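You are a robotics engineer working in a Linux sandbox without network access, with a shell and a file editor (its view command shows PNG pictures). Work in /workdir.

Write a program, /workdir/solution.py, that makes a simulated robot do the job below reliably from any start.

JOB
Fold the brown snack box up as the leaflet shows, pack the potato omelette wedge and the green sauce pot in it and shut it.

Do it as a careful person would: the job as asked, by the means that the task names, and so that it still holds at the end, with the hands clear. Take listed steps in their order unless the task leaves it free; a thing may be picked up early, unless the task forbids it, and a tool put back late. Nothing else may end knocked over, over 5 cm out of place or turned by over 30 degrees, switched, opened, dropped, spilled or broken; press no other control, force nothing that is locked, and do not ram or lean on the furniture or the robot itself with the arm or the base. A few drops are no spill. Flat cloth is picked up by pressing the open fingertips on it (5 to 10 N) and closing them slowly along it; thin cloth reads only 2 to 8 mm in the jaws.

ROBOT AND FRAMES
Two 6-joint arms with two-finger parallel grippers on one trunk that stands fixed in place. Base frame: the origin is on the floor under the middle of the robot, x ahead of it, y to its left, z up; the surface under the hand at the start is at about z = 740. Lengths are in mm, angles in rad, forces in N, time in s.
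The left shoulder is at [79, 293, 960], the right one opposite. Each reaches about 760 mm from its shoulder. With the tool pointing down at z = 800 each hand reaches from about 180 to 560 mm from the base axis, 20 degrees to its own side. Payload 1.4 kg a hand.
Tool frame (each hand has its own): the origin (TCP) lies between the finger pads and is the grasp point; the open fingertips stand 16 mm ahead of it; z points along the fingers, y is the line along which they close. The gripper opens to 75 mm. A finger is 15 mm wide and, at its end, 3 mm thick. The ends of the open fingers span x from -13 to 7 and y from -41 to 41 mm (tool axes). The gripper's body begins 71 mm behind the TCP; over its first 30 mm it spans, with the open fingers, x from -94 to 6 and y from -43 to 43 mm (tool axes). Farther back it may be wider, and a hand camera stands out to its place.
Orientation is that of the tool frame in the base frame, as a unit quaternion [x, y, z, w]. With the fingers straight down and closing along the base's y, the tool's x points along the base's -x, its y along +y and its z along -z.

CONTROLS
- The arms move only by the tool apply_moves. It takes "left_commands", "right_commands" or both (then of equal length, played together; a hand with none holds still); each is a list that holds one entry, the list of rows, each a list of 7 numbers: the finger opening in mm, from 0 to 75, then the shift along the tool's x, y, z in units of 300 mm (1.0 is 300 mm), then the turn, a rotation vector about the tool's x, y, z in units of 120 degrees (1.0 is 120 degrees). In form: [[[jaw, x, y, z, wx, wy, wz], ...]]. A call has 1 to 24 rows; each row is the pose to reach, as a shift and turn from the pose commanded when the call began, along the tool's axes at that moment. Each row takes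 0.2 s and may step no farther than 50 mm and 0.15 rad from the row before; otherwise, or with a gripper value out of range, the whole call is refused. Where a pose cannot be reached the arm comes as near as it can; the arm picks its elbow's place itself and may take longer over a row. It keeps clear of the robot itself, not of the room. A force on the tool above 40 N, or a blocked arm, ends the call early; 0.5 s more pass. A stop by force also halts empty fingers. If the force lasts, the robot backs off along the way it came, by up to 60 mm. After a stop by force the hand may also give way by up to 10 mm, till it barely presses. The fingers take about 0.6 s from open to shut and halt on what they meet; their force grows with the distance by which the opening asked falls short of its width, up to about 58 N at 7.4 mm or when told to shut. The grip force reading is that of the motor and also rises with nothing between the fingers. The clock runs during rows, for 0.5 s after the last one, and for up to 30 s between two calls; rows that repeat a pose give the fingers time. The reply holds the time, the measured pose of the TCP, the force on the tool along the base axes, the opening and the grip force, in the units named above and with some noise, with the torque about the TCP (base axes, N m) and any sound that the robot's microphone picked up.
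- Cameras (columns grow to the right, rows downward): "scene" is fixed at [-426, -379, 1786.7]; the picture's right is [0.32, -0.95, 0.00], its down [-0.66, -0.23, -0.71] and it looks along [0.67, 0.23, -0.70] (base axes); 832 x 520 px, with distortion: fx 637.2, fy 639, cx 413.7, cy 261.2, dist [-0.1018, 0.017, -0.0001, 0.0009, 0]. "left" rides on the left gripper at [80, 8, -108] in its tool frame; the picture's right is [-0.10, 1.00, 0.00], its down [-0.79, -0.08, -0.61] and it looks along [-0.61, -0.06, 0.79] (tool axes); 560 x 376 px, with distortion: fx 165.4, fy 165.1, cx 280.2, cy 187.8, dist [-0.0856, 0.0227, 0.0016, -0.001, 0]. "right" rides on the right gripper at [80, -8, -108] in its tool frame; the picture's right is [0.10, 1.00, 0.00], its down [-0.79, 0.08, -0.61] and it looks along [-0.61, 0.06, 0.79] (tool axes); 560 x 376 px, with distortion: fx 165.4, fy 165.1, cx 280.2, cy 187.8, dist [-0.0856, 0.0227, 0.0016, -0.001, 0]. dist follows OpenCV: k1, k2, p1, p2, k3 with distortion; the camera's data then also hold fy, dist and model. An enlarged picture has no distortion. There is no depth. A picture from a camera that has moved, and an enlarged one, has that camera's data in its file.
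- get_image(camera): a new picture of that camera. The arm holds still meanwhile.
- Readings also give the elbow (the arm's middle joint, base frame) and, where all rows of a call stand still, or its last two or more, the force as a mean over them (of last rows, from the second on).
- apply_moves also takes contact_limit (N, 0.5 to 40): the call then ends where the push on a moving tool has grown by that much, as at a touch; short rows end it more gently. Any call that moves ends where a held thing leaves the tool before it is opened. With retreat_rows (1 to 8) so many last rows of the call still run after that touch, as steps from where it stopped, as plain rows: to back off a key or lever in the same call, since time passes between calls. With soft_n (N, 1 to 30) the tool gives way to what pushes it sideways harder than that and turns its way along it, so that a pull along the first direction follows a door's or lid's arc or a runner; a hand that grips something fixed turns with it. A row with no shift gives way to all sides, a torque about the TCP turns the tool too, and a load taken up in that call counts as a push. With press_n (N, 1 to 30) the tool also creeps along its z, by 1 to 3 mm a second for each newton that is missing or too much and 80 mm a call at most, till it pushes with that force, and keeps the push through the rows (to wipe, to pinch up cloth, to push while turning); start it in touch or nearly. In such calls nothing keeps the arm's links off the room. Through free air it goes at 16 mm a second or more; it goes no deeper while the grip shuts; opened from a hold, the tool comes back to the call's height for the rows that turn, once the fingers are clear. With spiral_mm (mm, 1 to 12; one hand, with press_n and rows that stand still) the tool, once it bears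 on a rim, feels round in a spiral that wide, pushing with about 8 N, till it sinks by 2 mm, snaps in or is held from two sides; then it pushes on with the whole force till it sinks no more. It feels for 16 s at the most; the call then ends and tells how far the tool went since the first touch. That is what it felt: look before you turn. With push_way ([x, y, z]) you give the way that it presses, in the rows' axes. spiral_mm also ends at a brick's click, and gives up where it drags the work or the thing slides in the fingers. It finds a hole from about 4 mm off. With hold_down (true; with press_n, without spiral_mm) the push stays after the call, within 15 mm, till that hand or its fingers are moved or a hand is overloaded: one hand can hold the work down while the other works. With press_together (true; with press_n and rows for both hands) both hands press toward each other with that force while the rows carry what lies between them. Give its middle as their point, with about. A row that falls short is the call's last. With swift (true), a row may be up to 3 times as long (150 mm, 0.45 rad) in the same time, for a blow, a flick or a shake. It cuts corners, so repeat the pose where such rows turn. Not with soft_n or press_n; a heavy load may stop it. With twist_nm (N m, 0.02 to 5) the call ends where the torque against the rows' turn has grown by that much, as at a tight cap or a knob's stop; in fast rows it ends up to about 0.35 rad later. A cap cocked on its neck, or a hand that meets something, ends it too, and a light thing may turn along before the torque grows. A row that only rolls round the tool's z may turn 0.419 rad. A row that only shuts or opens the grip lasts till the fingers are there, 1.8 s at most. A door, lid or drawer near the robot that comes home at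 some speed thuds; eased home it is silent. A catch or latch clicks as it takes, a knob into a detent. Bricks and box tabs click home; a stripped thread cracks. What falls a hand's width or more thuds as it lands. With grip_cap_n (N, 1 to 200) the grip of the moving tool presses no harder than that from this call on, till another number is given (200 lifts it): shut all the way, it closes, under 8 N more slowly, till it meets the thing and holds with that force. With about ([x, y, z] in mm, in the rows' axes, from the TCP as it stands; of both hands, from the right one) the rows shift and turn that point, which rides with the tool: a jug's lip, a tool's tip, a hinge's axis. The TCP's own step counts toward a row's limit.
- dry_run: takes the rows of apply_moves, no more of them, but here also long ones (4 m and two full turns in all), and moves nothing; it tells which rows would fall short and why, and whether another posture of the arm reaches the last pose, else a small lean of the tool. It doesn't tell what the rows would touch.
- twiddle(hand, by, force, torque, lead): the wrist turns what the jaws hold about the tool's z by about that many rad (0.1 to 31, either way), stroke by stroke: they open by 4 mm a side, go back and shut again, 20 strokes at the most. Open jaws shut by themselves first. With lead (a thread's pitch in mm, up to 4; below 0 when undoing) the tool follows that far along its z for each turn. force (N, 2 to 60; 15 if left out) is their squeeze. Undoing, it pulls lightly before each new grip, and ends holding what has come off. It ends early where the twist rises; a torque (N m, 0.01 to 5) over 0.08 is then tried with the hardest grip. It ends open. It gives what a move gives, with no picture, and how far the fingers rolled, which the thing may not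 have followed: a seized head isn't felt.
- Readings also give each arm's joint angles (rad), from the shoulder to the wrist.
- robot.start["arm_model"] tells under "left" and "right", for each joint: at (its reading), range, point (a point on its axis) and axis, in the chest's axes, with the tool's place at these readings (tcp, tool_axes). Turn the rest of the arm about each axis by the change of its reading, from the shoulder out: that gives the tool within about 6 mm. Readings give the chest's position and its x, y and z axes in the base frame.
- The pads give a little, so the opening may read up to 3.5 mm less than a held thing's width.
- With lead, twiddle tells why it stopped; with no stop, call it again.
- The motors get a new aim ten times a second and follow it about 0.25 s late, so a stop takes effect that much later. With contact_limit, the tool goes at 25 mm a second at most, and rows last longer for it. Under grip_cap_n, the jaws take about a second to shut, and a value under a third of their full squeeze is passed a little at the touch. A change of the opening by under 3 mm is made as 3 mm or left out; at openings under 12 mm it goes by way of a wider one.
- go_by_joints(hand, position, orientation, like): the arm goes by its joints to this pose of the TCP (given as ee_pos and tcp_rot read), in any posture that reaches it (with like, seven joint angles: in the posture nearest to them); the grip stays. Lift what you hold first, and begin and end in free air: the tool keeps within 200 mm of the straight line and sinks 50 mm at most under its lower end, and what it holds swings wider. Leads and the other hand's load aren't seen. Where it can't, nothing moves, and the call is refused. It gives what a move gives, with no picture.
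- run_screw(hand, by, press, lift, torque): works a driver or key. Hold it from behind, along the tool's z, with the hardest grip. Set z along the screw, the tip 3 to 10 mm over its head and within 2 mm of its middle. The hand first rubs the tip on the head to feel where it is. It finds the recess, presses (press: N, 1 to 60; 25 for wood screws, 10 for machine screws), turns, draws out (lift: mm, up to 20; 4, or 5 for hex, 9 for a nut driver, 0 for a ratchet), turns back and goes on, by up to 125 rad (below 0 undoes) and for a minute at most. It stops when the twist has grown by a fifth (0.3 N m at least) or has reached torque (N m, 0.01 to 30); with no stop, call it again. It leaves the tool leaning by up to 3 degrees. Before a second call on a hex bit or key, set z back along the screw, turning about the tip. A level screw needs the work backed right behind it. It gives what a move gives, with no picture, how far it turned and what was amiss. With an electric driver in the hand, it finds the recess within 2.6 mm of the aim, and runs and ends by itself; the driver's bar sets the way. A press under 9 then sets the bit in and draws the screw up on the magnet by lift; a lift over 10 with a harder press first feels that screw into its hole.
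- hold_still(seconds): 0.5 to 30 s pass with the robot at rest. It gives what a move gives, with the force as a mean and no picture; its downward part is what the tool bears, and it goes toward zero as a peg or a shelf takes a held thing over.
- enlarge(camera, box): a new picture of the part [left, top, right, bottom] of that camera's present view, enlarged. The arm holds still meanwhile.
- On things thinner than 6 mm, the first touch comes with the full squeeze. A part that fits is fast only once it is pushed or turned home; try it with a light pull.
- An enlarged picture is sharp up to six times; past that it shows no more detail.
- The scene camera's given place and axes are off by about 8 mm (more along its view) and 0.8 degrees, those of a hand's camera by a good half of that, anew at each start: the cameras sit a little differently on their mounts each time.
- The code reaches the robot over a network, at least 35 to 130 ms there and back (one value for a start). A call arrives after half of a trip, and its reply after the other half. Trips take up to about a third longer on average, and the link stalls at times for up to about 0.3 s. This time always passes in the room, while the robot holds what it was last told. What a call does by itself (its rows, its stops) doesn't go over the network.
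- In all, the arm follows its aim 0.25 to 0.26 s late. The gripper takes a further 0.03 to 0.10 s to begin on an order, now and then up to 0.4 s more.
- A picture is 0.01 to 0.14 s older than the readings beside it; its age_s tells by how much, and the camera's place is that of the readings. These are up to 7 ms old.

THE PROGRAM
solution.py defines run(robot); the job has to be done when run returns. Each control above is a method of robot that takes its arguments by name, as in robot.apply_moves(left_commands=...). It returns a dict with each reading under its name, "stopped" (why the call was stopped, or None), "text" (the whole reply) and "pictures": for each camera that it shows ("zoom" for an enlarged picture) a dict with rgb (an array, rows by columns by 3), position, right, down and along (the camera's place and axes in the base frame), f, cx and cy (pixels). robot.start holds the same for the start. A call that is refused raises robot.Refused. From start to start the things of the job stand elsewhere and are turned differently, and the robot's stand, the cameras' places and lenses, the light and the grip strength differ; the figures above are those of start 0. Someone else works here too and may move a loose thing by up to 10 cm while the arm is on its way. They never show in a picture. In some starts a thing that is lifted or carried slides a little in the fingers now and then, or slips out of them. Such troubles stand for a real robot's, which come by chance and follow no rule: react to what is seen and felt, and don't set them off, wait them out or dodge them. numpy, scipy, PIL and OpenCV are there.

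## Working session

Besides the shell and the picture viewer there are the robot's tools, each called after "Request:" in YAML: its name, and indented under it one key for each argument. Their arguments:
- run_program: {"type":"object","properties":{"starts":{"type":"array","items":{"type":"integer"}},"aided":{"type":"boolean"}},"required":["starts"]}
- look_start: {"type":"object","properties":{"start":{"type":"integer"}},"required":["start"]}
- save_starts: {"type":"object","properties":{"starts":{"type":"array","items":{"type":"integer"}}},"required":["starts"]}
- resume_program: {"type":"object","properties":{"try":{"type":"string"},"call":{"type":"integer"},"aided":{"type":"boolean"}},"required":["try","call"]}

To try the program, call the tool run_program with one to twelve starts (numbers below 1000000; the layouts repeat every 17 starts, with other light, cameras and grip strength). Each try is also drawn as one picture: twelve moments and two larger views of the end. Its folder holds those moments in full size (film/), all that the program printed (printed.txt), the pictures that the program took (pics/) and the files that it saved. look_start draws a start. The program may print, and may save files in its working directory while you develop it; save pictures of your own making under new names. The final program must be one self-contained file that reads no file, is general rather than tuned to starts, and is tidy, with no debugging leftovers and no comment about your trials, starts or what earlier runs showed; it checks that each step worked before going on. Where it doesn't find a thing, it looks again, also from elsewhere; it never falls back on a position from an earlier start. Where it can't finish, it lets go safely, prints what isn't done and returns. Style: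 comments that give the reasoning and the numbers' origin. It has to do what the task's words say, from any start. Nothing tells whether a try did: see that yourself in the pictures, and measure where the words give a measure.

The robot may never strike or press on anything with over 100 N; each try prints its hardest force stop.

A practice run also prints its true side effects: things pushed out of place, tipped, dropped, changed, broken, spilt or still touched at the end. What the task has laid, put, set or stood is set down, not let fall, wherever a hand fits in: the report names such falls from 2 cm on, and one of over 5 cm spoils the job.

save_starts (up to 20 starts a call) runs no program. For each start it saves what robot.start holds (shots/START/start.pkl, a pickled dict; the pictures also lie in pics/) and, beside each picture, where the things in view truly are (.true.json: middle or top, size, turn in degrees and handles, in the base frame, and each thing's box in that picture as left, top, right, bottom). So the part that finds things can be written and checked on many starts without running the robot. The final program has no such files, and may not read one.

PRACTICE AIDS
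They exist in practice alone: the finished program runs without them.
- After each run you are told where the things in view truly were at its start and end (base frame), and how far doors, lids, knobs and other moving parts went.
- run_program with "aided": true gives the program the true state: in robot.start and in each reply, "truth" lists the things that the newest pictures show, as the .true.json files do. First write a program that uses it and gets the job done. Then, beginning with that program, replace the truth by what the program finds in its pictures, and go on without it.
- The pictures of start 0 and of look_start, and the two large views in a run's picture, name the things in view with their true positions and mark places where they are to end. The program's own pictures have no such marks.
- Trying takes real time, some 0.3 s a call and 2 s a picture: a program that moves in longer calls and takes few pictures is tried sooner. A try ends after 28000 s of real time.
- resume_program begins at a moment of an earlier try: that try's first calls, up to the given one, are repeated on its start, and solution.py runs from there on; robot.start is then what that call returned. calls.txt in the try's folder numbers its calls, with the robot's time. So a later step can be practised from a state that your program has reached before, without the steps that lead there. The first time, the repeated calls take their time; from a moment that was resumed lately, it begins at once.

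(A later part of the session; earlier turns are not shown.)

Request:
run_program:
  starts: [54,55,61,53,58,51,56,57,63,67]
  aided: true

```text
start 54: the program ran to its end; ended at 1011 s after 413 calls; force stops 0; side effects: none; picture: runs/063_start54/film.png
truly, at the start (base frame, mm): brown snack box middle [331.0, -57.0, 741.0], turned 120.0 degrees; potato omelette wedge middle [563.0, -10.0, 752.0], turned 91.0 degrees; brown snack box inside top [330.0, -58.0, 742.0], turned 120.0 degrees; green sauce pot middle [393.0, 93.0, 754.0], turned 102.0 degrees; brown snack box back wall middle [250.0, -103.0, 741.0], turned to -0.0 degrees (shut 90.0, open 0.0); brown snack box left side wall middle [386.0, -155.0, 741.0], turned to -0.0 degrees (shut 90.0, open 0.0); brown snack box right ear middle [353.0, 84.0, 741.0], turned to -0.0 degrees (shut 90.0, open 0.0); brown snack box lid middle [172.0, -147.0, 741.0], turned to 0.0 degrees (shut 90.0, open 0.0); brown snack box right side wall middle [276.0, 40.0, 741.0], turned to -0.0 degrees (shut 90.0, open 0.0); brown snack box front wall middle [412.0, -11.0, 741.0], turned to -0.0 degrees (shut 90.0, open 0.0); brown snack box left ear middle [464.0, -110.0, 741.0], turned to -0.0 degrees (shut 90.0, open 0.0); brown snack box wall top middle [441.0, 5.0, 741.0], turned to 0.0 degrees (shut 90.0, open 0.0); brown snack box inner wall middle [470.0, 22.0, 741.0], turned to 0.0 degrees (shut 90.0, open 0.0); brown snack box lid flap middle [98.0, -189.0, 741.0], turned to 0.0 degrees (shut 90.0, open 0.0); leaflet middle [473.0, -460.0, 873.0], turned -135.0 degrees
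truly, at the end (base frame, mm): brown snack box middle [362.0, -19.0, 741.0], turned 155.0 degrees; leaflet middle [473.0, -460.0, 873.0], turned -135.0 degrees; brown snack box back wall middle [336.0, -75.0, 772.0], turned to 91.1 degrees (shut 90.0, open 0.0); brown snack box wall top middle [388.0, 35.0, 803.0], turned to 86.2 degrees (shut 90.0, open 0.0); brown snack box lid middle [361.0, -22.0, 801.0], turned to 90.5 degrees (shut 90.0, open 0.0); brown snack box front wall middle [389.0, 37.0, 772.0], turned to 89.6 degrees (shut 90.0, open 0.0); brown snack box left side wall middle [436.0, -54.0, 772.0], turned to 89.8 degrees (shut 90.0, open 0.0); brown snack box inner wall middle [386.0, 32.0, 773.0], turned to 93.1 degrees (shut 90.0, open 0.0); brown snack box right side wall middle [289.0, 15.0, 772.0], turned to 89.8 degrees (shut 90.0, open 0.0)
truly, parts that move: brown snack box back wall turns from 90 (shut) to 0 (open) degrees: -0 at the start, -0.3 to 91.4 on the way, 91.1 at the end; brown snack box left side wall turns from 90 (shut) to 0 (open) degrees: -0 at the start, -0 to 157.1 on the way, 89.8 at the end; brown snack box right ear turns from 90 (shut) to 0 (open) degrees: -0 at the start, -39.6 to 162.2 on the way, 89.6 at the end; brown snack box lid turns from 90 (shut) to 0 (open) degrees: 0 at the start, -29.3 to 90.5 on the way, 90.5 at the end; brown snack box right side wall turns from 90 (shut) to 0 (open) degrees: -0 at the start, -0 to 156.1 on the way, 89.8 at the end; brown snack box front wall turns from 90 (shut) to 0 (open) degrees: -0 at the start, -0.1 to 90.5 on the way, 89.6 at the end; brown snack box left ear turns from 90 (shut) to 0 (open) degrees: -0 at the start, -43.8 to 160.9 on the way, 89.6 at the end;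 brown snack box wall top turns from 90 (shut) to 0 (open) degrees: 0 at the start, 0 to 90.2 on the way, 86.2 at the end
Done.
t1011 n413 prepare,Lwall+,Fwall+,Linner,Lwall-,Fwall-,ear+,ear-,F_front,Lflap,Fflap,raise_lid,packpot,packwedge,lower_lid,tuck_flap,press_lid,None,None

start 55: the program ran to its end; ended at 567 s after 195 calls; force stops 0; side effects: none; picture: runs/063_start55/film.png
truly, at the start (base frame, mm): brown snack box middle [399.0, -251.0, 741.0], turned 132.0 degrees; potato omelette wedge middle [595.0, -5.0, 752.0], turned -109.0 degrees; brown snack box inside top [398.0, -251.0, 742.0], turned 132.0 degrees; green sauce pot middle [416.0, 73.0, 752.0], turned 107.0 degrees; brown snack box right side wall middle [325.0, -167.0, 741.0], turned to -0.0 degrees (shut 90.0, open 0.0); brown snack box back wall middle [330.0, -313.0, 741.0], turned to -0.0 degrees (shut 90.0, open 0.0); brown snack box right ear middle [391.0, -108.0, 741.0], turned to -0.0 degrees (shut 90.0, open 0.0); brown snack box lid middle [263.0, -372.0, 741.0], turned to -0.0 degrees (shut 90.0, open 0.0); brown snack box front wall middle [469.0, -188.0, 741.0], turned to -0.0 degrees (shut 90.0, open 0.0); brown snack box left side wall middle [474.0, -334.0, 741.0], turned to -0.0 degrees (shut 90.0, open 0.0); brown snack box wall top middle [494.0, -166.0, 741.0], turned to -0.0 degrees (shut 90.0, open 0.0); brown snack box inner wall middle [518.0, -144.0, 741.0], turned to -0.0 degrees (shut 90.0, open 0.0); brown snack box left ear middle [540.0, -275.0, 741.0], turned to -0.0 degrees (shut 90.0, open 0.0); brown snack box lid flap middle [200.0, -429.0, 741.0], turned to 0.0 degrees (shut 90.0, open 0.0); leaflet middle [626.0, -415.0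, 873.0], turned -136.0 degrees
truly, at the end (base frame, mm): brown snack box middle [398.0, -251.0, 741.0], turned 132.0 degrees; potato omelette wedge middle [595.0, -5.0, 752.0], turned -109.0 degrees; brown snack box inside top [397.0, -252.0, 742.0], turned 132.0 degrees; green sauce pot middle [416.0, 73.0, 752.0], turned 107.0 degrees; brown snack box right side wall middle [333.0, -178.0, 767.0], turned to 56.4 degrees (shut 90.0, open 0.0); brown snack box back wall middle [329.0, -313.0, 741.0], turned to -0.0 degrees (shut 90.0, open 0.0); brown snack box lid middle [262.0, -373.0, 741.0], turned to 0.0 degrees (shut 90.0, open 0.0); brown snack box right ear middle [399.0, -118.0, 767.0], turned to 0.0 degrees (shut 90.0, open 0.0); brown snack box lid flap middle [198.0, -430.0, 741.0], turned to 0.0 degrees (shut 90.0, open 0.0); brown snack box left side wall middle [473.0, -334.0, 741.0], turned to 0.0 degrees (shut 90.0, open 0.0); brown snack box front wall middle [468.0, -189.0, 741.0], turned to 0.1 degrees (shut 90.0, open 0.0); brown snack box wall top middle [492.0, -166.0, 741.0], turned to -0.0 degrees (shut 90.0, open 0.0); brown snack box left ear middle [539.0, -275.0, 741.0], turned to 0.1 degrees (shut 90.0, open 0.0); leaflet middle [626.0, -415.0, 873.0], turned -136.0 degrees; brown snack box inner wall middle [517.0, -144.0, 741.0], turned to -0.0 degrees (shut 90.0, open 0.0)
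truly, parts that move: brown snack box right side wall turns from 90 (shut) to 0 (open) degrees: -0 at the start, -0 to 56.6 on the way, 56.4 at the end; brown snack box back wall turns from 90 (shut) to 0 (open) degrees: -0 at the start, -0.1 to -0 on the way, -0 at the end; brown snack box right ear turns from 90 (shut) to 0 (open) degrees: -0 at the start, -0 to -0 on the way, 0 at the end; brown snack box lid turns from 90 (shut) to 0 (open) degrees: -0 at the start, -0 to 0.1 on the way, 0 at the end; brown snack box front wall turns from 90 (shut) to 0 (open) degrees: -0 at the start, -0 to 0.1 on the way, 0.1 at the end; brown snack box left side wall turns from 90 (shut) to 0 (open) degrees: -0 at the start, -0 to -0 on the way, 0 at the end; brown snack box wall top turns from 90 (shut) to 0 (open) degrees: -0 at the start, -0 to -0 on the way, -0 at the end; brown snack box inner wall turns from 90 (shut) to 0 (open) degrees: -0 at the start, -0 to -0 on the way, -0 at the end
Not done: the box is not folded up, the pot is not packed, the wedge is not packed, the lid is not shut
t567 n195 prepare,Lwall-,Fwall-,Fwall-,Fwall-,Fwall-,Fwall-,Fwall-,Fwall-,Fwall-

start 61: the program ran to its end; ended at 1006 s after 409 calls; force stops 0; side effects: none; picture: runs/063_start61/film.png
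truly, at the start (base frame, mm): brown snack box middle [429.0, -144.0, 741.0], turned 150.0 degrees; potato omelette wedge middle [667.0, 98.0, 752.0], turned 39.0 degrees; brown snack box inside top [428.0, -145.0, 742.0], turned 150.0 degrees; green sauce pot middle [485.0, 135.0, 752.0], turned -53.0 degrees; brown snack box lid flap middle [297.0, -377.0, 741.0], turned to 0.0 degrees (shut 90.0, open 0.0); brown snack box lid middle [339.0, -303.0, 741.0], turned to -0.0 degrees (shut 90.0, open 0.0); brown snack box back wall middle [383.0, -225.0, 741.0], turned to -0.0 degrees (shut 90.0, open 0.0)
truly, at the end (base frame, mm): brown snack box middle [415.0, -46.0, 741.0], turned 155.0 degrees; green sauce pot middle [378.0, -40.0, 754.0], turned -116.0 degrees; brown snack box back wall middle [389.0, -102.0, 772.0], turned to 91.1 degrees (shut 90.0, open 0.0); brown snack box lid middle [414.0, -48.0, 803.0], turned to 89.0 degrees (shut 90.0, open 0.0); brown snack box wall top middle [441.0, 8.0, 803.0], turned to 83.2 degrees (shut 90.0, open 0.0); brown snack box left side wall middle [489.0, -80.0, 772.0], turned to 89.8 degrees (shut 90.0, open 0.0); brown snack box right side wall middle [342.0, -12.0, 772.0], turned to 89.8 degrees (shut 90.0, open 0.0); brown snack box front wall middle [442.0, 10.0, 772.0], turned to 89.6 degrees (shut 90.0, open 0.0); brown snack box inner wall middle [439.0, 6.0, 773.0], turned to 96.0 degrees (shut 90.0, open 0.0); brown snack box lid flap middle [436.0, -1.0, 777.0], turned to 102.8 degrees (shut 90.0, open 0.0)
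truly, parts that move: brown snack box lid flap turns from 90 (shut) to 0 (open) degrees: 0 at the start, 0 to 172 on the way, 102.8 at the end; brown snack box lid turns from 90 (shut) to 0 (open) degrees: -0 at the start, -28 to 89 on the way, 89 at the end; brown snack box back wall turns from 90 (shut) to 0 (open) degrees: -0 at the start, -0.3 to 91.4 on the way, 91.1 at the end; brown snack box right side wall turns from 90 (shut) to 0 (open) degrees: -0 at the start, -0 to 153.8 on the way, 89.8 at the end; brown snack box left side wall turns from 90 (shut) to 0 (open) degrees: -0 at the start, -0 to 153.5 on the way, 89.8 at the end; brown snack box front wall turns from 90 (shut) to 0 (open) degrees: -0 at the start, -0.3 to 90.4 on the way, 89.6 at the end; brown snack box right ear turns from 90 (shut) to 0 (open) degrees: -0 at the start, -29.5 to 164.1 on the way, 89.6 at the end; brown snack box inner wall turns from 90 (shut) to 0 (open) degrees: -0 at the start, -0 to 140.2 on the way, 96 at the end
Done.
t1006 n409 prepare,Lwall+,Lwall+,Fwall+,Linner,Lwall-,Fwall-,ear+,ear-,F_front,Lflap,Lflap,Fflap,raise_lid,packpot,packwedge,lower_lid,tuck_flap,press_lid,None,None

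start 53: the program ran to its end; ended at 1274 s after 513 calls; force stops 0; side effects: none; picture: runs/063_start53/film.png
truly, at the start (base frame, mm): brown snack box middle [471.0, -155.0, 741.0], turned -172.0 degrees; potato omelette wedge middle [572.0, 141.0, 752.0], turned 125.0 degrees; brown snack box inside top [471.0, -156.0, 742.0], turned -172.0 degrees; green sauce pot middle [442.0, 67.0, 752.0], turned 43.0 degrees; raw quail middle [471.0, 728.0, 771.0], turned -87.0 degrees; wooden spit handle middle [580.0, 720.0, 753.0], turned -90.0 degrees; brown snack box lid flap middle [507.0, -420.0, 741.0], turned to 0.0 degrees (shut 90.0, open 0.0); brown snack box lid middle [496.0, -336.0, 741.0], turned to -0.0 degrees (shut 90.0, open 0.0); raw quail middle [470.0, 854.0, 771.0], turned -95.0 degrees; brown snack box right side wall middle [360.0, -170.0, 741.0], turned to -0.0 degrees (shut 90.0, open 0.0); brown snack box back wall middle [484.0, -247.0, 741.0], turned to -0.0 degrees (shut 90.0, open 0.0); steel quail tray middle [470.0, 855.0, 747.0], turned -90.0 degrees
truly, at the end (base frame, mm): brown snack box middle [494.0, -112.0, 741.0], turned 143.0 degrees; green sauce pot middle [459.0, -95.0, 754.0], turned 22.0 degrees; brown snack box back wall middle [457.0, -161.0, 772.0], turned to 91.1 degrees (shut 90.0, open 0.0); brown snack box lid middle [492.0, -113.0, 803.0], turned to 89.1 degrees (shut 90.0, open 0.0); brown snack box right side wall middle [429.0, -63.0, 772.0], turned to 90.2 degrees (shut 90.0, open 0.0); brown snack box left side wall middle [558.0, -160.0, 772.0], turned to 89.8 degrees (shut 90.0, open 0.0); brown snack box wall top middle [530.0, -64.0, 803.0], turned to 87.3 degrees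 (shut 90.0, open 0.0); brown snack box inner wall middle [528.0, -66.0, 773.0], turned to 92.0 degrees (shut 90.0, open 0.0); brown snack box front wall middle [531.0, -62.0, 772.0], turned to 89.5 degrees (shut 90.0, open 0.0)
truly, parts that move: brown snack box lid flap turns from 90 (shut) to 0 (open) degrees: 0 at the start, 0 to 172 on the way, 103 at the end; brown snack box lid turns from 90 (shut) to 0 (open) degrees: -0 at the start, -28.4 to 89.1 on the way, 89.1 at the end; brown snack box right side wall turns from 90 (shut) to 0 (open) degrees: -0 at the start, -0 to 153.8 on the way, 90.2 at the end; brown snack box back wall turns from 90 (shut) to 0 (open) degrees: -0 at the start, -0.7 to 91.4 on the way, 91.1 at the end; brown snack box right ear turns from 90 (shut) to 0 (open) degrees: -0 at the start, -28.9 to 165.4 on the way, 89.6 at the end; brown snack box front wall turns from 90 (shut) to 0 (open) degrees: -0 at the start, -0.1 to 90.5 on the way, 89.5 at the end; brown snack box inner wall turns from 90 (shut) to 0 (open) degrees: -0 at the start, -0 to 139.9 on the way, 92 at the end; brown snack box wall top turns from 90 (shut) to 0 (open) degrees: -0 at the start, -0.4 to 90.2 on the way, 87.3 at the end
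pack wedge: the wedge is not between the fingers
Done.
t1274 n513 prepare,Lwall-,Lwall-,Fwall-,Linner,Lwall+,Lwall+,Fwall+,ear+,ear-,F_front,Lflap,Fflap,raise_lid,packpot,packwedge,!,packwedge,lower_lid,tuck_flap,press_lid,press_lid,None,None

start 58: the program ran to its end; ended at 1093 s after 460 calls; force stops 0; side effects: none; picture: runs/063_start58/film.png
truly, at the start (base frame, mm): brown snack box middle [402.0, -202.0, 741.0], turned 162.0 degrees; potato omelette wedge middle [491.0, 206.0, 752.0], turned 57.0 degrees; brown snack box inside top [402.0, -203.0, 742.0], turned 162.0 degrees; green sauce pot middle [445.0, 81.0, 752.0], turned 163.0 degrees; brown snack box right side wall middle [296.0, -166.0, 741.0], turned to -0.0 degrees (shut 90.0, open 0.0); brown snack box right ear middle [324.0, -82.0, 741.0], turned to -0.0 degrees (shut 90.0, open 0.0); brown snack box front wall middle [431.0, -113.0, 741.0], turned to -0.0 degrees (shut 90.0, open 0.0); brown snack box back wall middle [373.0, -290.0, 741.0], turned to -0.0 degrees (shut 90.0, open 0.0); brown snack box wall top middle [442.0, -82.0, 741.0], turned to -0.0 degrees (shut 90.0, open 0.0); brown snack box inner wall middle [452.0, -50.0, 741.0], turned to -0.0 degrees (shut 90.0, open 0.0); brown snack box left side wall middle [508.0, -237.0, 741.0], turned to -0.0 degrees (shut 90.0, open 0.0); brown snack box lid middle [344.0, -375.0, 741.0], turned to -0.0 degrees (shut 90.0, open 0.0); brown snack box left ear middle [536.0, -152.0, 741.0], turned to -0.0 degrees (shut 90.0, open 0.0); brown snack box lid flap middle [318.0, -456.0, 741.0], turned to 0.0 degrees (shut 90.0, open 0.0); raw quail middle [371.0, 728.0, 771.0], turned -87.0 degrees; wooden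 spit handle middle [480.0, 720.0, 753.0], turned -90.0 degrees
truly, at the end (base frame, mm): brown snack box middle [355.0, -63.0, 741.0], turned 159.0 degrees; green sauce pot middle [318.0, -59.0, 754.0], turned 66.0 degrees; brown snack box back wall middle [333.0, -120.0, 772.0], turned to 91.1 degrees (shut 90.0, open 0.0); brown snack box lid middle [354.0, -65.0, 802.0], turned to 90.4 degrees (shut 90.0, open 0.0); brown snack box left side wall middle [431.0, -92.0, 772.0], turned to 89.8 degrees (shut 90.0, open 0.0); brown snack box right side wall middle [279.0, -34.0, 772.0], turned to 89.8 degrees (shut 90.0, open 0.0); brown snack box wall top middle [376.0, -7.0, 803.0], turned to 89.5 degrees (shut 90.0, open 0.0); brown snack box lid flap middle [372.0, -17.0, 774.0], turned to 102.8 degrees (shut 90.0, open 0.0); brown snack box inner wall middle [375.0, -9.0, 772.0], turned to 89.9 degrees (shut 90.0, open 0.0); brown snack box front wall middle [377.0, -5.0, 772.0], turned to 89.5 degrees (shut 90.0, open 0.0)
truly, parts that move: brown snack box right side wall turns from 90 (shut) to 0 (open) degrees: -0 at the start, -0 to 153.7 on the way, 89.8 at the end; brown snack box right ear turns from 90 (shut) to 0 (open) degrees: -0 at the start, -28.8 to 162.9 on the way, 89.6 at the end; brown snack box front wall turns from 90 (shut) to 0 (open) degrees: -0 at the start, -0.1 to 90.5 on the way, 89.5 at the end; brown snack box back wall turns from 90 (shut) to 0 (open) degrees: -0 at the start, -0.4 to 91.5 on the way, 91.1 at the end; brown snack box wall top turns from 90 (shut) to 0 (open) degrees: -0 at the start, -0 to 94.8 on the way, 89.5 at the end; brown snack box inner wall turns from 90 (shut) to 0 (open) degrees: -0 at the start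, -0 to 140.4 on the way, 89.9 at the end; brown snack box left side wall turns from 90 (shut) to 0 (open) degrees: -0 at the start, -0 to 159.2 on the way, 89.8 at the end; brown snack box lid turns from 90 (shut) to 0 (open) degrees: -0 at the start, -28.9 to 90.4 on the way, 90.4 at the end
lower_lid: the left hand has no clear way
Done.
t1093 n460 prepare,Lwall+,Lwall+,Fwall+,Linner,Lwall-,Fwall-,ear+,ear-,F_front,Lflap,Fflap,raise_lid,packpot,packwedge,lower_lid,!,tuck_flap,press_lid,press_lid,None,None

start 51: the program ran to its end; ended at 1307 s after 575 calls; force stops 0; side effects: none; picture: runs/063_start51/film.png
truly, at the start (base frame, mm): brown snack box middle [408.0, -17.0, 741.0], turned 139.0 degrees; potato omelette wedge middle [696.0, 28.0, 752.0], turned -152.0 degrees; brown snack box inside top [407.0, -18.0, 742.0], turned 139.0 degrees; green sauce pot middle [537.0, 131.0, 754.0], turned 98.0 degrees; brown snack box lid middle [288.0, -156.0, 741.0], turned to 0.0 degrees (shut 90.0, open 0.0); brown snack box back wall middle [347.0, -88.0, 741.0], turned to -0.0 degrees (shut 90.0, open 0.0); brown snack box lid flap middle [233.0, -220.0, 741.0], turned to 0.0 degrees (shut 90.0, open 0.0); brown snack box left side wall middle [493.0, -90.0, 741.0], turned to -0.0 degrees (shut 90.0, open 0.0); brown snack box right side wall middle [323.0, 56.0, 741.0], turned to -0.0 degrees (shut 90.0, open 0.0); brown snack box front wall middle [468.0, 54.0, 741.0], turned to -0.0 degrees (shut 90.0, open 0.0); brown snack box left ear middle [550.0, -22.0, 741.0], turned to -0.0 degrees (shut 90.0, open 0.0); brown snack box right ear middle [381.0, 123.0, 741.0], turned to -0.0 degrees (shut 90.0, open 0.0); leaflet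 middle [520.0, -425.0, 873.0], turned -129.0 degrees; brown snack box wall top middle [490.0, 79.0, 741.0], turned to -0.0 degrees (shut 90.0, open 0.0); brown snack box inner wall middle [512.0, 104.0, 741.0], turned to -0.0 degrees (shut 90.0, open 0.0)
truly, at the end (base frame, mm): brown snack box middle [378.0, -32.0, 741.0], turned 162.0 degrees; potato omelette wedge middle [650.0, 36.0, 752.0], turned -119.0 degrees; brown snack box inside top [377.0, -34.0, 742.0], turned 162.0 degrees; green sauce pot middle [341.0, -31.0, 754.0], turned -177.0 degrees; brown snack box lid flap middle [349.0, -119.0, 917.0], turned to 94.6 degrees (shut 90.0, open 0.0); brown snack box lid middle [350.0, -116.0, 855.0], turned to -28.5 degrees (shut 90.0, open 0.0); leaflet middle [520.0, -425.0, 873.0], turned -129.0 degrees; brown snack box back wall middle [358.0, -91.0, 772.0], turned to 90.9 degrees (shut 90.0, open 0.0); brown snack box wall top middle [396.0, 25.0, 803.0], turned to 84.7 degrees (shut 90.0, open 0.0); brown snack box right ear middle [347.0, 41.0, 772.0], turned to 89.7 degrees (shut 90.0, open 0.0); brown snack box left side wall middle [455.0, -58.0, 772.0], turned to 90.0 degrees (shut 90.0, open 0.0); brown snack box front wall middle [397.0, 27.0, 772.0], turned to 89.6 degrees (shut 90.0, open 0.0); brown snack box right side wall middle [301.0, -7.0, 772.0], turned to 89.9 degrees (shut 90.0, open 0.0); brown snack box inner wall middle [395.0, 22.0, 773.0], turned to 94.6 degrees (shut 90.0, open 0.0)
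truly, parts that move: brown snack box lid turns from 90 (shut) to 0 (open) degrees: 0 at the start, -28.5 to 10.5 on the way, -28.5 at the end; brown snack box back wall turns from 90 (shut) to 0 (open) degrees: -0 at the start, -0.2 to 91.5 on the way, 90.9 at the end; brown snack box lid flap turns from 90 (shut) to 0 (open) degrees: 0 at the start, -0.1 to 172 on the way, 94.6 at the end; brown snack box left side wall turns from 90 (shut) to 0 (open) degrees: -0 at the start, -0 to 161.4 on the way, 90 at the end; brown snack box right side wall turns from 90 (shut) to 0 (open) degrees: -0 at the start, -0 to 154.8 on the way, 89.9 at the end; brown snack box front wall turns from 90 (shut) to 0 (open) degrees: -0 at the start, -0.1 to 90.4 on the way, 89.6 at the end; brown snack box left ear turns from 90 (shut) to 0 (open) degrees: -0 at the start, -60.1 to 156.3 on the way, 89.6 at the end; brown snack box right ear turns from 90 (shut) to 0 (open) degrees: -0 at the start, -33.9 to 162.1 on the way, 89.7 at the end
pack wedge: the wedge is not between the fingers
pack wedge: the wedge had to be drawn nearer first
pack wedge: the wedge is not where it was
pack wedge: the wedge is not where it was
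pack wedge: the wedge is not where it was
pack wedge: the wedge is not where it was
pack wedge: the wedge is not where it was
Not done: the wedge is not packed, the lid is not shut
t1307 n575 prepare,Lwall+,Lwall+,Lwall+,Lwall+,Fwall+,Linner,Linner,Lwall-,Lwall-,Fwall-,ear+,ear-,F_front,Lflap,Fflap,raise_lid,packpot,packwedge,!,packwedge,!,packwedge,!,packwedge,!,packwedge,!,packwedge,!,packwedge,!,packwedge,packwedge,packwedge

start 56: the program ran to its end; ended at 1020 s after 408 calls; force stops 0; side effects: none; picture: runs/063_start56/film.png
truly, at the start (base frame, mm): brown snack box middle [435.0, -148.0, 741.0], turned 105.0 degrees; potato omelette wedge middle [709.0, -65.0, 752.0], turned -150.0 degrees; brown snack box inside top [433.0, -149.0, 742.0], turned 105.0 degrees; green sauce pot middle [635.0, 186.0, 752.0], turned 120.0 degrees; brown snack box back wall middle [344.0, -172.0, 741.0], turned to -0.0 degrees (shut 90.0, open 0.0); brown snack box left side wall middle [463.0, -257.0, 741.0], turned to -0.0 degrees (shut 90.0, open 0.0); brown snack box lid middle [258.0, -195.0, 741.0], turned to -0.0 degrees (shut 90.0, open 0.0); brown snack box left ear middle [549.0, -233.0, 741.0], turned to -0.0 degrees (shut 90.0, open 0.0); brown snack box lid flap middle [176.0, -217.0, 741.0], turned to 0.0 degrees (shut 90.0, open 0.0); leaflet middle [614.0, -383.0, 873.0], turned -147.0 degrees; brown snack box front wall middle [525.0, -124.0, 741.0], turned to -0.0 degrees (shut 90.0, open 0.0); brown snack box right side wall middle [406.0, -40.0, 741.0], turned to -0.0 degrees (shut 90.0, open 0.0); brown snack box wall top middle [557.0, -116.0, 741.0], turned to -0.0 degrees (shut 90.0, open 0.0); brown snack box inner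 wall middle [589.0, -107.0, 741.0], turned to -0.0 degrees (shut 90.0, open 0.0); brown snack box right ear middle [492.0, -17.0, 741.0], turned to -0.0 degrees (shut 90.0, open 0.0)
truly, at the end (base frame, mm): brown snack box middle [396.0, -51.0, 741.0], turned 156.0 degrees; brown snack box back wall middle [370.0, -107.0, 772.0], turned to 91.1 degrees (shut 90.0, open 0.0); brown snack box lid middle [395.0, -53.0, 801.0], turned to 91.3 degrees (shut 90.0, open 0.0); leaflet middle [614.0, -383.0, 873.0], turned -147.0 degrees; brown snack box left side wall middle [470.0, -85.0, 772.0], turned to 89.9 degrees (shut 90.0, open 0.0); brown snack box right side wall middle [322.0, -18.0, 772.0], turned to 89.8 degrees (shut 90.0, open 0.0); brown snack box right ear middle [373.0, 25.0, 772.0], turned to 89.6 degrees (shut 90.0, open 0.0); brown snack box wall top middle [420.0, 3.0, 803.0], turned to 86.6 degrees (shut 90.0, open 0.0); brown snack box front wall middle [421.0, 5.0, 772.0], turned to 89.6 degrees (shut 90.0, open 0.0); brown snack box inner wall middle [419.0, 1.0, 773.0], turned to 92.7 degrees (shut 90.0, open 0.0)
truly, parts that move: brown snack box back wall turns from 90 (shut) to 0 (open) degrees: -0 at the start, -0.3 to 91.4 on the way, 91.1 at the end; brown snack box left side wall turns from 90 (shut) to 0 (open) degrees: -0 at the start, -0 to 157.5 on the way, 89.9 at the end; brown snack box lid turns from 90 (shut) to 0 (open) degrees: -0 at the start, -28.6 to 91.3 on the way, 91.3 at the end; brown snack box left ear turns from 90 (shut) to 0 (open) degrees: -0 at the start, -44.9 to 153.6 on the way, 89.6 at the end; brown snack box lid flap turns from 90 (shut) to 0 (open) degrees: 0 at the start, 0 to 172 on the way,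 102.8 at the end; brown snack box front wall turns from 90 (shut) to 0 (open) degrees: -0 at the start, -0.1 to 90.4 on the way, 89.6 at the end; brown snack box right side wall turns from 90 (shut) to 0 (open) degrees: -0 at the start, -0 to 151.4 on the way, 89.8 at the end; brown snack box wall top turns from 90 (shut) to 0 (open) degrees: -0 at the start, -0.5 to 90.8 on the way, 86.6 at the end
Done.
t1020 n408 prepare,Lwall-,Fwall-,Linner,Linner,Lwall+,Fwall+,ear+,ear-,F_front,Lflap,Fflap,raise_lid,packpot,packwedge,lower_lid,tuck_flap,press_lid,press_lid,None,None

start 57: the program ran to its end; ended at 1048 s after 431 calls; force stops 0; side effects: none; picture: runs/063_start57/film.png
truly, at the start (base frame, mm): brown snack box middle [437.0, -133.0, 741.0], turned 168.0 degrees; potato omelette wedge middle [724.0, 82.0, 752.0], turned -63.0 degrees; brown snack box inside top [437.0, -134.0, 742.0], turned 168.0 degrees; green sauce pot middle [688.0, -61.0, 752.0], turned -23.0 degrees; brown snack box back wall middle [418.0, -224.0, 741.0], turned to -0.0 degrees (shut 90.0, open 0.0); brown snack box right side wall middle [327.0, -110.0, 741.0], turned to -0.0 degrees (shut 90.0, open 0.0); brown snack box lid middle [400.0, -311.0, 741.0], turned to -0.0 degrees (shut 90.0, open 0.0); brown snack box lid flap middle [383.0, -395.0, 741.0], turned to 0.0 degrees (shut 90.0, open 0.0); brown snack box right ear middle [346.0, -23.0, 741.0], turned to -0.0 degrees (shut 90.0, open 0.0); brown snack box front wall middle [456.0, -41.0, 741.0], turned to -0.0 degrees (shut 90.0, open 0.0); brown snack box left side wall middle [547.0, -155.0, 741.0], turned to -0.0 degrees (shut 90.0, open 0.0); brown snack box wall top middle [463.0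, -9.0, 741.0], turned to -0.0 degrees (shut 90.0, open 0.0); brown snack box left ear middle [565.0, -68.0, 741.0], turned to -0.0 degrees (shut 90.0, open 0.0); brown snack box inner wall middle [470.0, 24.0, 741.0], turned to -0.0 degrees (shut 90.0, open 0.0); leaflet middle [693.0, -408.0, 873.0], turned -129.0 degrees
truly, at the end (base frame, mm): brown snack box middle [410.0, -50.0, 741.0], turned 157.0 degrees; potato omelette wedge middle [385.0, -42.0, 754.0], turned -145.0 degrees; brown snack box back wall middle [385.0, -106.0, 772.0], turned to 91.1 degrees (shut 90.0, open 0.0); brown snack box lid middle [409.0, -52.0, 803.0], turned to 89.2 degrees (shut 90.0, open 0.0); brown snack box left side wall middle [484.0, -82.0, 772.0], turned to 89.8 degrees (shut 90.0, open 0.0); brown snack box right side wall middle [335.0, -17.0, 772.0], turned to 89.9 degrees (shut 90.0, open 0.0); brown snack box wall top middle [434.0, 6.0, 803.0], turned to 86.9 degrees (shut 90.0, open 0.0); brown snack box lid flap middle [430.0, -4.0, 776.0], turned to 102.8 degrees (shut 90.0, open 0.0); brown snack box front wall middle [435.0, 8.0, 772.0], turned to 89.5 degrees (shut 90.0, open 0.0); brown snack box inner wall middle [433.0, 3.0, 773.0], turned to 92.4 degrees (shut 90.0, open 0.0)
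truly, parts that move: brown snack box back wall turns from 90 (shut) to 0 (open) degrees: -0 at the start, -0.5 to 91.5 on the way, 91.1 at the end; brown snack box right side wall turns from 90 (shut) to 0 (open) degrees: -0 at the start, -0 to 152.5 on the way, 89.9 at the end; brown snack box lid turns from 90 (shut) to 0 (open) degrees: -0 at the start, -28.7 to 89.2 on the way, 89.2 at the end; brown snack box lid flap turns from 90 (shut) to 0 (open) degrees: 0 at the start, 0 to 172 on the way, 102.8 at the end; brown snack box right ear turns from 90 (shut) to 0 (open) degrees: -0 at the start, -27.5 to 161 on the way, 89.6 at the end; brown snack box front wall turns from 90 (shut) to 0 (open) degrees: -0 at the start, -0.1 to 90.5 on the way, 89.5 at the end; brown snack box left side wall turns from 90 (shut) to 0 (open) degrees: -0 at the start, -0 to 156.8 on the way, 89.8 at the end; brown snack box wall top turns from 90 (shut) to 0 (open) degrees: -0 at the start, -0.5 to 91.3 on the way, 86.9 at the end
pack wedge: the wedge had to be drawn nearer first
Done.
t1048 n431 prepare,Lwall-,Fwall-,Linner,Linner,Lwall+,Fwall+,ear+,ear-,F_front,Lflap,Fflap,raise_lid,packpot,packwedge,!,packwedge,lower_lid,tuck_flap,press_lid,None,None

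start 63: the program ran to its end; ended at 1078 s after 448 calls; force stops 0; side effects: none; picture: runs/063_start63/film.png
truly, at the start (base frame, mm): brown snack box middle [257.0, -149.0, 741.0], turned 101.0 degrees; potato omelette wedge middle [612.0, 33.0, 752.0], turned 178.0 degrees; brown snack box inside top [256.0, -150.0, 742.0], turned 101.0 degrees; green sauce pot middle [342.0, 97.0, 752.0], turned -95.0 degrees; brown snack box left side wall middle [279.0, -259.0, 741.0], turned to -0.0 degrees (shut 90.0, open 0.0); brown snack box left ear middle [366.0, -242.0, 741.0], turned to -0.0 degrees (shut 90.0, open 0.0); brown snack box front wall middle [349.0, -132.0, 741.0], turned to -0.0 degrees (shut 90.0, open 0.0); leaflet middle [510.0, -362.0, 873.0], turned -118.0 degrees; brown snack box wall top middle [382.0, -125.0, 741.0], turned to -0.0 degrees (shut 90.0, open 0.0); brown snack box inner wall middle [414.0, -119.0, 741.0], turned to -0.0 degrees (shut 90.0, open 0.0); brown snack box back wall middle [166.0, -167.0, 741.0], turned to -0.0 degrees (shut 90.0, open 0.0); brown snack box right side wall middle [236.0, -39.0, 741.0], turned to -0.0 degrees (shut 90.0, open 0.0); brown snack box right ear middle [324.0, -23.0, 741.0], turned to -0.0 degrees (shut 90.0, open 0.0)
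truly, at the end (base frame, mm): brown snack box middle [293.0, -1.0, 741.0], turned 172.0 degrees; potato omelette wedge middle [329.0, -19.0, 754.0], turned 112.0 degrees; leaflet middle [510.0, -362.0, 873.0], turned -118.0 degrees; brown snack box wall top middle [302.0, 59.0, 803.0], turned to 87.7 degrees (shut 90.0, open 0.0); brown snack box back wall middle [284.0, -61.0, 772.0], turned to 91.1 degrees (shut 90.0, open 0.0); brown snack box front wall middle [302.0, 61.0, 772.0], turned to 89.6 degrees (shut 90.0, open 0.0); brown snack box inner wall middle [301.0, 56.0, 773.0], turned to 91.7 degrees (shut 90.0, open 0.0); brown snack box lid flap middle [300.0, 48.0, 774.0], turned to 102.8 degrees (shut 90.0, open 0.0); brown snack box lid middle [293.0, -3.0, 801.0], turned to 90.6 degrees (shut 90.0, open 0.0); brown snack box left side wall middle [373.0, -12.0, 772.0], turned to 89.9 degrees (shut 90.0, open 0.0); brown snack box right side wall middle [213.0, 11.0, 772.0], turned to 90.3 degrees (shut 90.0, open 0.0)
truly, parts that move: brown snack box left side wall turns from 90 (shut) to 0 (open) degrees: -0 at the start, -0 to 157.4 on the way, 89.9 at the end; brown snack box left ear turns from 90 (shut) to 0 (open) degrees: -0 at the start, -45.6 to 154.8 on the way, 89.6 at the end; brown snack box front wall turns from 90 (shut) to 0 (open) degrees: -0 at the start, -0.1 to 90.5 on the way, 89.6 at the end; brown snack box wall top turns from 90 (shut) to 0 (open) degrees: -0 at the start, -0.8 to 92.3 on the way, 87.7 at the end; brown snack box inner wall turns from 90 (shut) to 0 (open) degrees: -0 at the start, -0 to 141.3 on the way, 91.7 at the end; brown snack box back wall turns from 90 (shut) to 0 (open) degrees: -0 at the start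, -0.5 to 91.5 on the way, 91.1 at the end; brown snack box right side wall turns from 90 (shut) to 0 (open) degrees: -0 at the start, -0 to 153.9 on the way, 90.3 at the end; brown snack box right ear turns from 90 (shut) to 0 (open) degrees: -0 at the start, -29.7 to 161.6 on the way, 89.6 at the end
Done.
t1078 n448 prepare,Lwall+,Lwall+,Lwall+,Fwall+,Linner,Lwall-,Fwall-,ear+,ear-,F_front,Lflap,Fflap,raise_lid,packpot,packwedge,packwedge,lower_lid,tuck_flap,press_lid,None,None

start 67: the program ran to its end; ended at 1061 s after 423 calls; force stops 0; side effects: none; picture: runs/063_start67/film.png
truly, at the start (base frame, mm): brown snack box middle [454.0, -51.0, 741.0], turned 165.0 degrees; potato omelette wedge middle [543.0, 170.0, 752.0], turned -49.0 degrees; brown snack box inside top [454.0, -53.0, 742.0], turned 165.0 degrees; green sauce pot middle [644.0, 100.0, 752.0], turned -161.0 degrees; brown snack box lid flap middle [383.0, -310.0, 741.0], turned to 0.0 degrees (shut 90.0, open 0.0); leaflet middle [599.0, -357.0, 873.0], turned -139.0 degrees; brown snack box lid middle [406.0, -228.0, 741.0], turned to -0.0 degrees (shut 90.0, open 0.0); brown snack box back wall middle [429.0, -141.0, 741.0], turned to -0.0 degrees (shut 90.0, open 0.0)
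truly, at the end (base frame, mm): brown snack box middle [402.0, -54.0, 741.0], turned 157.0 degrees; brown snack box back wall middle [378.0, -111.0, 772.0], turned to 91.1 degrees (shut 90.0, open 0.0); brown snack box lid middle [401.0, -57.0, 800.0], turned to 92.1 degrees (shut 90.0, open 0.0); leaflet middle [599.0, -357.0, 873.0], turned -139.0 degrees; brown snack box left side wall middle [477.0, -86.0, 772.0], turned to 89.8 degrees (shut 90.0, open 0.0); brown snack box right side wall middle [327.0, -23.0, 772.0], turned to 89.8 degrees (shut 90.0, open 0.0); brown snack box wall top middle [425.0, 1.0, 803.0], turned to 89.6 degrees (shut 90.0, open 0.0); brown snack box inner wall middle [424.0, -2.0, 772.0], turned to 89.7 degrees (shut 90.0, open 0.0); brown snack box front wall middle [426.0, 3.0, 772.0], turned to 89.6 degrees (shut 90.0, open 0.0)
truly, parts that move: brown snack box lid flap turns from 90 (shut) to 0 (open) degrees: 0 at the start, 0 to 172 on the way, 102.7 at the end; brown snack box lid turns from 90 (shut) to 0 (open) degrees: -0 at the start, -28.6 to 92.1 on the way, 92.1 at the end; brown snack box back wall turns from 90 (shut) to 0 (open) degrees: -0 at the start, -0.3 to 91.4 on the way, 91.1 at the end; brown snack box right side wall turns from 90 (shut) to 0 (open) degrees: -0 at the start, -0 to 153.9 on the way, 89.8 at the end; brown snack box right ear turns from 90 (shut) to 0 (open) degrees: -0 at the start, -29.8 to 160.8 on the way, 89.6 at the end; brown snack box inner wall turns from 90 (shut) to 0 (open) degrees: -0 at the start, -0.3 to 141.1 on the way, 89.7 at the end; brown snack box wall top turns from 90 (shut) to 0 (open) degrees: -0 at the start, -0 to 93.3 on the way, 89.6 at the end; brown snack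 box front wall turns from 90 (shut) to 0 (open) degrees: -0 at the start, -0.1 to 90.5 on the way, 89.6 at the end
Done.
t1061 n423 prepare,Lwall-,Lwall-,Fwall-,Linner,Linner,Lwall+,Lwall+,Fwall+,ear+,ear-,F_front,Lflap,Lflap,Fflap,raise_lid,packpot,packwedge,lower_lid,tuck_flap,press_lid,None,None
```

```bash
cd /workdir
cat lg; ./lg 063_start55 0 110 170 | head -70
```

```text
#!/bin/bash
# lg run from to : compact log lines with call numbers in range
awk -v a=$2 -v b=$3 '{for(i=1;i<=2;i++) if($i ~ /^[0-9]+$/){n=$i;break}} n>=a && n<=b' /workdir/runs/$1/log.txt | sed 's/  */ /g; s/\. / /g; s/\.]/]/g; s/\[ /[/g; s/ t0]/]/; s/ | true.*//' | cut -c1-${4:-170}
== 0 t0 prepare |
 20 pot 0.70 [408 72 0] (array([416., 73., 752]), 107)
 20 wedge 0.61 [580 -12 -111] (array([595., -5., 752]), -109)
 22 see [] 1 261/267 [393.6 -250.4 -48.2] [399 -251 -48] 
 24 see [] 1 258/258 [394 -250.2 -48.2] [399 -251 -48] 
 26 see [] 1 143/143 [394.4 -249.9 -48.2] [399 -251 -48] 
 28 see [] 1 135/135 [394.7 -249.8 -48.2] [399 -251 -48] 
 30 see [] 1 102/102 [394.7 -249.6 -48.2] [399 -251 -48] 
 32 see [] 1 179/180 [394.8 -249.8 -48.3] [399 -251 -48] 
 34 see [] 1 135/135 [395.2 -249.7 -48.2] [399 -251 -48] 
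 37 see [] 1 181/182 [395.4 -249.7 -48.2] [399 -251 -48] 
 39 see [] 1 212/215 [395.5 -249.6 -48.2] [399 -251 -48] 
 43 see [] 1 189/189 [395.8 -249.4 -48.2] [399 -251 -48] 
 45 see [] 1 88/88 [395 -249.7 -48.3] [399 -251 -48] 
 47 see [] 1 202/203 [395.3 -248.7 -48.2] [399 -251 -48] 
 49 see [] 1 130/131 [395.4 -248.7 -48.2] [399 -251 -48] 
 51 see [] 1 135/135 [395.3 -248.7 -48.2] [399 -251 -48] 
 53 see [] 1 267/270 [395.2 -248.8 -48.2] [399 -251 -48] 
 55 see [] 1 160/160 [395.3 -248.9 -48.2] [399 -251 -48] 
 57 see [] 1 251/252 [395.2 -249 -48.2] [399 -251 -48] 
 59 see [] 1 179/181 [395.2 -249 -48.2] [399 -251 -48] 
 60 pot 0.72 [412 72 0] (array([416., 73., 752]), 107)
 60 wedge 0.61 [584 -12 -108] (array([595., -5., 752]), -109)
== 60 t102 lift wall- |
 plan right room 15 cpu 0 z[0 0 -1]x[-0 -1 -0]
 62 see [] 1 159/165 [395.2 -249 -48.3] [399 -251 -48] 
 63 press r [-111 -2 -2] err [-2 -2 -3] jaw 74 | [399 -251 -48]
 64 lift r [-114 -2 -2] err [-5 -2 -3] jaw 62 | [398 -249 -48]
 65 lift r [-114 -2 -2] err [-0 -2 -4] jaw 62 | wall-=2 [398 -249 -48]
 67 lift r [-106 -2 14] err [2 -2 -5] jaw 59 | wall-=35 [399 -249 -48]
 68 lift r [-108 1 69] err [-0 1 -1] jaw 66 | wall-=14 [399 -250 -48]
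 71 see ['wall-'] 1 256/266 [394 -247.1 -48 ] [399 -250 -48] 
== 71 t136 fold wall- | wall-=13
 plan left room 19 cpu 1 z[0.4 -0.2 -0.9]x[-0 -1 0.2] z[0 0 -1]x[-0.3 -1 0 ]
 74 see [] 1 126/142 [395.3 -248.4 -48 ] [399 -250 -48] 
 75 press r [22 -151 -2] err [-3 -1 -3] jaw 50 | [399 -250 -48]
 77 see [] 1 114/115 [394.6 -247.8 -48 ] [399 -250 -48] 
 78 sweep l [-141 -16 6] err [-1 -1 -1] jaw 0 | [399 -250 -48]
 79 sweep l [-44 -8 5] err [-6 7 -14] jaw 0 | wall-=52 [399 -250 -48]
 81 fold l [-99 -15 43] err [-1 0 -4] jaw 0 | [399 -250 -48]
 82 withdraw l [-127 -10 119] err [-0 -1 -3] jaw 0 | [399 -250 -48]
 83 let_up r [22 -154 8] err [-4 -4 -2] jaw 50 | [399 -250 -48]
 84 withdraw r [25 -150 89] err [-1 0 -0] jaw 50 | [399 -250 -48]
 89 see ['wall-', 'ear-'] 2 363/365 [394.6 -248.5 -48 ] [399 -250 -48] 
== 89 t184 fold wall- | wall-=53 ear-=-1
 plan left room 24 cpu 1 z[0.4 0 -0.9]x[-0 -1 -0] z[0 0 -1]x[-0.3 -1 0 ]
 91 see [] 1 111/138 [395.6 -248.5 -48.1] [399 -250 -48] 
 92 press r [23 -152 -2] err [-2 -2 -3] jaw 50 | [399 -250 -48]
 94 see [] 1 106/106 [394.9 -247.5 -48 ] [399 -250 -48] 
 95 sweep l [-118 -17 41] err [-0 -2 1] jaw 0 | [399 -250 -48]
 96 sweep l [-46 -9 2] err [-8 6 -17] jaw 0 | [399 -250 -48]
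 98 fold l [-98 -15 43] err [-2 0 -5] jaw 0 | [399 -250 -48]
 99 withdraw l [-126 -10 119] err [-1 -1 -3] jaw 0 | [399 -250 -48]
 100 let_up r [25 -153 8] err [-1 -3 -1] jaw 50 | [399 -250 -48]
 101 withdraw r [26 -152 89] err [-0 -1 -1] jaw 50 | [399 -250 -48]
 106 see ['wall-', 'ear-'] 2 361/363 [394.7 -248.4 -48 ] [399 -250 -48] 
== 106 t235 fold wall- | wall-=54 ear-=-1 lid=1 flap=1
 plan left room 24 cpu 1 z[0.4 0 -0.9]x[-0 -1 -0] z[0 0 -1]x[-0.3 -1 0 ]
 108 see [] 1 118/144 [395.2 -248.7 -48.1] [399 -250 -48] 
 109 press r [22 -152 -1] err [-3 -2 -3] jaw 50 | [399 -250 -48]
```

```bash
cd /workdir; grep '^==' runs/063_start51/log.txt | cut -c1-50 | tail -22
```

```text
== 156 t374 lift inner | wall+=96 ear+=-31 | true 
== 168 t412 lift inner | wall+=95 ear+=-31 | true 
== 180 t450 lift wall- | wall+=95 ear+=-30 top=1 i
== 199 t491 lift wall- | wall+=95 wall-=1 ear+=-30
== 211 t528 fold wall- | wall+=95 wall-=13 ear+=-3
== 229 t577 fold_ear ear+ | wall+=96 wall-=92 ear+
== 251 t634 fold_ear ear- | wall+=89 wall-=92 ear+
== 272 t689 fold_front | wall+=89 wall-=89 ear+=96
== 320 t792 lift flap | wall+=90 wall-=90 ear+=90 
== 330 t824 fold flap | wall+=90 wall-=90 ear+=90 
== 349 t876 raise_lid | wall+=91 wall-=90 ear+=90 
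== 396 t1000 pack pot | wall+=93 wall-=89 ear+=90 
== 416 t1053 pack wedge | wall+=92 wall-=90 ear+=8
== 442 t1097 pack wedge | wall+=93 wall-=90 ear+=8
== 465 t1138 pack wedge | wall+=93 wall-=89 ear+=8
== 487 t1171 pack wedge | wall+=93 wall-=90 ear+=8
== 509 t1205 pack wedge | wall+=93 wall-=90 ear+=8
== 531 t1239 pack wedge | wall+=93 wall-=90 ear+=8
== 553 t1273 pack wedge | wall+=93 wall-=90 ear+=8
== 575 t1307 pack wedge | wall+=93 wall-=90 ear+=8
== 575 t1307 pack wedge | wall+=93 wall-=90 ear+=8
== 575 t1307 pack wedge | wall+=93 wall-=90 ear+=8
```

```bash
cd /workdir; sed -n 1,125p src/e_strokes.py; grep -n "^ *7[6-9]\|^ *8[01]" runs/063_start55/calls.txt | cut -c1-200; ls runs/063_start55/film
```

```text
# ------------------------------------------------------------------ strokes, all in the box frame

FRONT_WALL = 'front', 'top', 'inner', 'ear+', 'ear-'  # the layers of the finished front wall
OPEN = {'back': 91, 'lid': -30}  # the box stands, and the lid leans away so far that its flap is clear of the opening
X_WAY, Y_WAY = np.eye(3)[:2]


def pointing(roll):
    """Fingers straight down, with the camera's side toward that bearing."""
    return axes(-UP, [cosd(roll), sind(roll), 0])


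def level(rolls, leans):
    """Orientations that lean only about the closing direction, so that both fingertips stay at one height."""
    return np.array([pointing(roll) @ turn(y=lean) for roll in rolls for lean in {*leans, *np.negative(leans)}])


def leaning(*leans):
    return np.array([turn(lean * sind(way), -lean * cosd(way)) @ pointing(roll) for lean in leans
                     for way in range(0, 360 if lean else 1, 30) for roll in range(0, 360, 30)])


# Leaning by more than about 46 degrees puts the gripper's body on the table.
ANY = leaning(0, 12, 24, 36, 46)
LEVEL = level(range(0, 360, 15), (0, 15, 28, 40))


def lean(T):
    return np.degrees(np.arccos(np.clip(-T[..., 2, 2], -1, 1)))


def lowest(R):
    """How far the shut fingertips' lowest corner lies under their middle."""
    return 5.5 * abs(R[..., 2, 0]) + 1.5 * abs(R[..., 2, 1])


def above(point, R, floor):
    """Poses at a point, raised where needed so that the fingertips stay above that height."""
    T = pose(point, R)
    T[..., 2, 3] = np.maximum(T[..., 2, 3], floor + lowest(R))
    return T


def finger_edges(T, jaw):
    """Points on the long edges of both fingers, 31 on each, 2 mm apart from the tip back."""
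    z = np.arange(0, 62, 2.0)
    thick, far, near = np.interp(z, [0, 30, 72], [2, 7, 23]), -np.interp(z, [0, 45, 62], [5, 45, 65]), 6 + 0 * z
    return apply(T, np.concatenate([np.c_[x, side * (jaw / 2 + y), -z] for side in (1, -1)
                                    for x, y in ((near, thick), (far, .6 * thick), (near, 0 * z), (far, 0 * z))]))


def to_touch(T, jaw, name, angles, way):
    """Slide poses along a way till the fingers just touch the panel's outside; and how far up the finger."""
    frame = panel_frames(angles)[name]
    X, local = apply(inv(frame), finger_edges(T, jaw)), way @ frame[:3, :3]
    slide = -X[..., 2] / local[2]
    spot = X[..., :2] + slide[..., None] * local[:2]
    slide[~((spot > OUTLINES[name].min(0) - 1) & (spot < OUTLINES[name].max(0) + 1)).all(-1)] = -99
    far = slide.max(-1)
    return shift(T, np.where(far > -99, far, 0)[..., None] * way), slide.argmax(-1) % 31 * 2.0


def holds(spots, states, jaw=50, R=LEVEL):
    """Open fingertips come down on a flat panel and pin it to the table."""
    T = np.concatenate([above([x, y, 0], R, CARD) for x, y in spots])
    return Strokes([shift(T, 75 * UP)] + [T] * (len(states) - 1), jaw, states, cost=.1 * lean(T))


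def slides(angles):
    """Upright fingers meet the card with their pads, which grip it a little better than the table does.

    The wider the panel under them, the less the blank turns on its way.
    """
    spots = [(0, 0, 0), (0, -180, 2), (35, 0, 3), (-35, 0, 3), (0, -93, 6), (0, 93, 6), (112, 0, 8), (-112, 0, 8)]
    T = np.array([pose([x, y, CARD], pointing(roll)) for x, y, _ in spots for roll in range(0, 360, 15)])
    cost = np.repeat([cost for *_, cost in spots], 24)
    on_card = np.min([panel_distance(name, np.eye(4), hand_points(COARSE[[0, 4]], T, 90)) for name in NAMES], 0).max(1) < 5
    return Strokes([shift(T[on_card], 75 * UP), T[on_card]], 70, [angles] * 2, cost=cost[on_card])


def wall_handles(name, *states):
    """The fingers take a standing wall by its upper half, and leave along themselves when the creases are as last given."""
    if name == 'front':
        R, spots = level((0, 180), (0, 20, 33, 45)), [(x, 59.5, 37) for x in (-50, -35, -20, 0, 20, 35, 50)]
    else:
        sign = 1 if name == 'wall+' else -1
        R = turn(y=sign * (90 - states[0][name])) @ level((90, -90), (0, 15, 28, 40))
        spots = apply(panel_frames(states[0])[name], [(117 * sign, y, CARD / 2) for y in (-35, -10, 15, 30)])
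    T = np.concatenate([pose(spot, R) for spot in spots])
    steps = [shift(T, 55 * UP), shift(T, 28 * UP)] + [T] * len(states) + [T @ pose(-k * UP) for k in (25, 50)]
    return Strokes(steps, 32, [states[0]] * 2 + [*states] + [states[-1]] * 2, FRONT_WALL if name == 'front' else (name,), .1 * lean(T))


def pinches(name, angles, missed):
    """One open finger beside the panel's edge and one behind its crease; then the hand tips up about the latter.

    It begins tilted by 2.3 degrees, which shares the push between the fingers. Where it has missed twice, it goes elsewhere.
    """
    crease, width = crease_frame(name)
    # The inner wall's bend is shared by two creases, so it needs more of it to stay up.
    tops = (46, 42) if name == 'inner' and angles['ear+'] < 45 else (46, 42, 37, 31, 25)
    # Its tabs stand out by 2 mm from 27 to 62 off the middle, and the fingertip must not straddle a tab's corner.
    spots = ((0, 0), (-44, 2), (44, 2)) if name == 'inner' else ((0, 0), (-25, 0), (25, 0))
    paths, costs, tags = [], [], []
    for (y, tab), roll, top in itertools.product(spots, (90, -90), tops):
        T = pose([width + tab + 3.5 - 37.5, y, CARD / 2], turn(y=2.3) @ pointing(roll))
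        paths.append([shift(T, 75 * UP), T] + [about([width - 66, y, 0], [0, -rad(k), 0]) @ T for k in (top / 2, top)])
        costs.append(abs(y) / 25 + (46 - top) / 3 + 12 * (missed.count((name, y, roll)) // 2)
                     + 4 * (sum(tag[::2] == (name, roll) for tag in missed) // 2))
        tags.append((name, y, roll))
    return Strokes(np.swapaxes(crease @ np.array(paths), 0, 1), 75, [angles] * 4, (name,), costs, tags)


def fold_pose(name, angles, along, R):
    """Shut fingertips behind a panel, a little under its free edge; and the way out of the panel there."""
    crease, width = crease_frame(name)
    crease, angle = panel_frames(angles)[PANELS[name][0]] @ crease, angles[name]
    radial, bite = np.array([cosd(angle), 0, sind(angle)]), np.interp(angle, [15, 55, 90], [8, 10, 15])
    point = apply(crease, [0, along, CARD / 2] + width * radial - bite * (UP if angle < 80 else radial))
    out = crease[:3, :3] @ ([1, 0, 0] if angle < 115 else [sind(angle), 0, -cosd(angle)])
    return to_touch(above(point, R, 2), 0, name, angles, out)[0], out


def folds(name, angles, along, peak):
76:76 150.7 s apply_moves
77:77 150.8 s get_image
78:78 153.3 s apply_moves
79:79 158.5 s apply_moves
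80:80 166.1 s hold_still
81:81 168.1 s apply_moves
00_0s.png
01_26s.png
02_44s.png
03_71s.png
04_92s.png
05_127s.png
06_159s.png
07_202s.png
08_246s.png
09_339s.png
10_429s.png
11_567s.png
```

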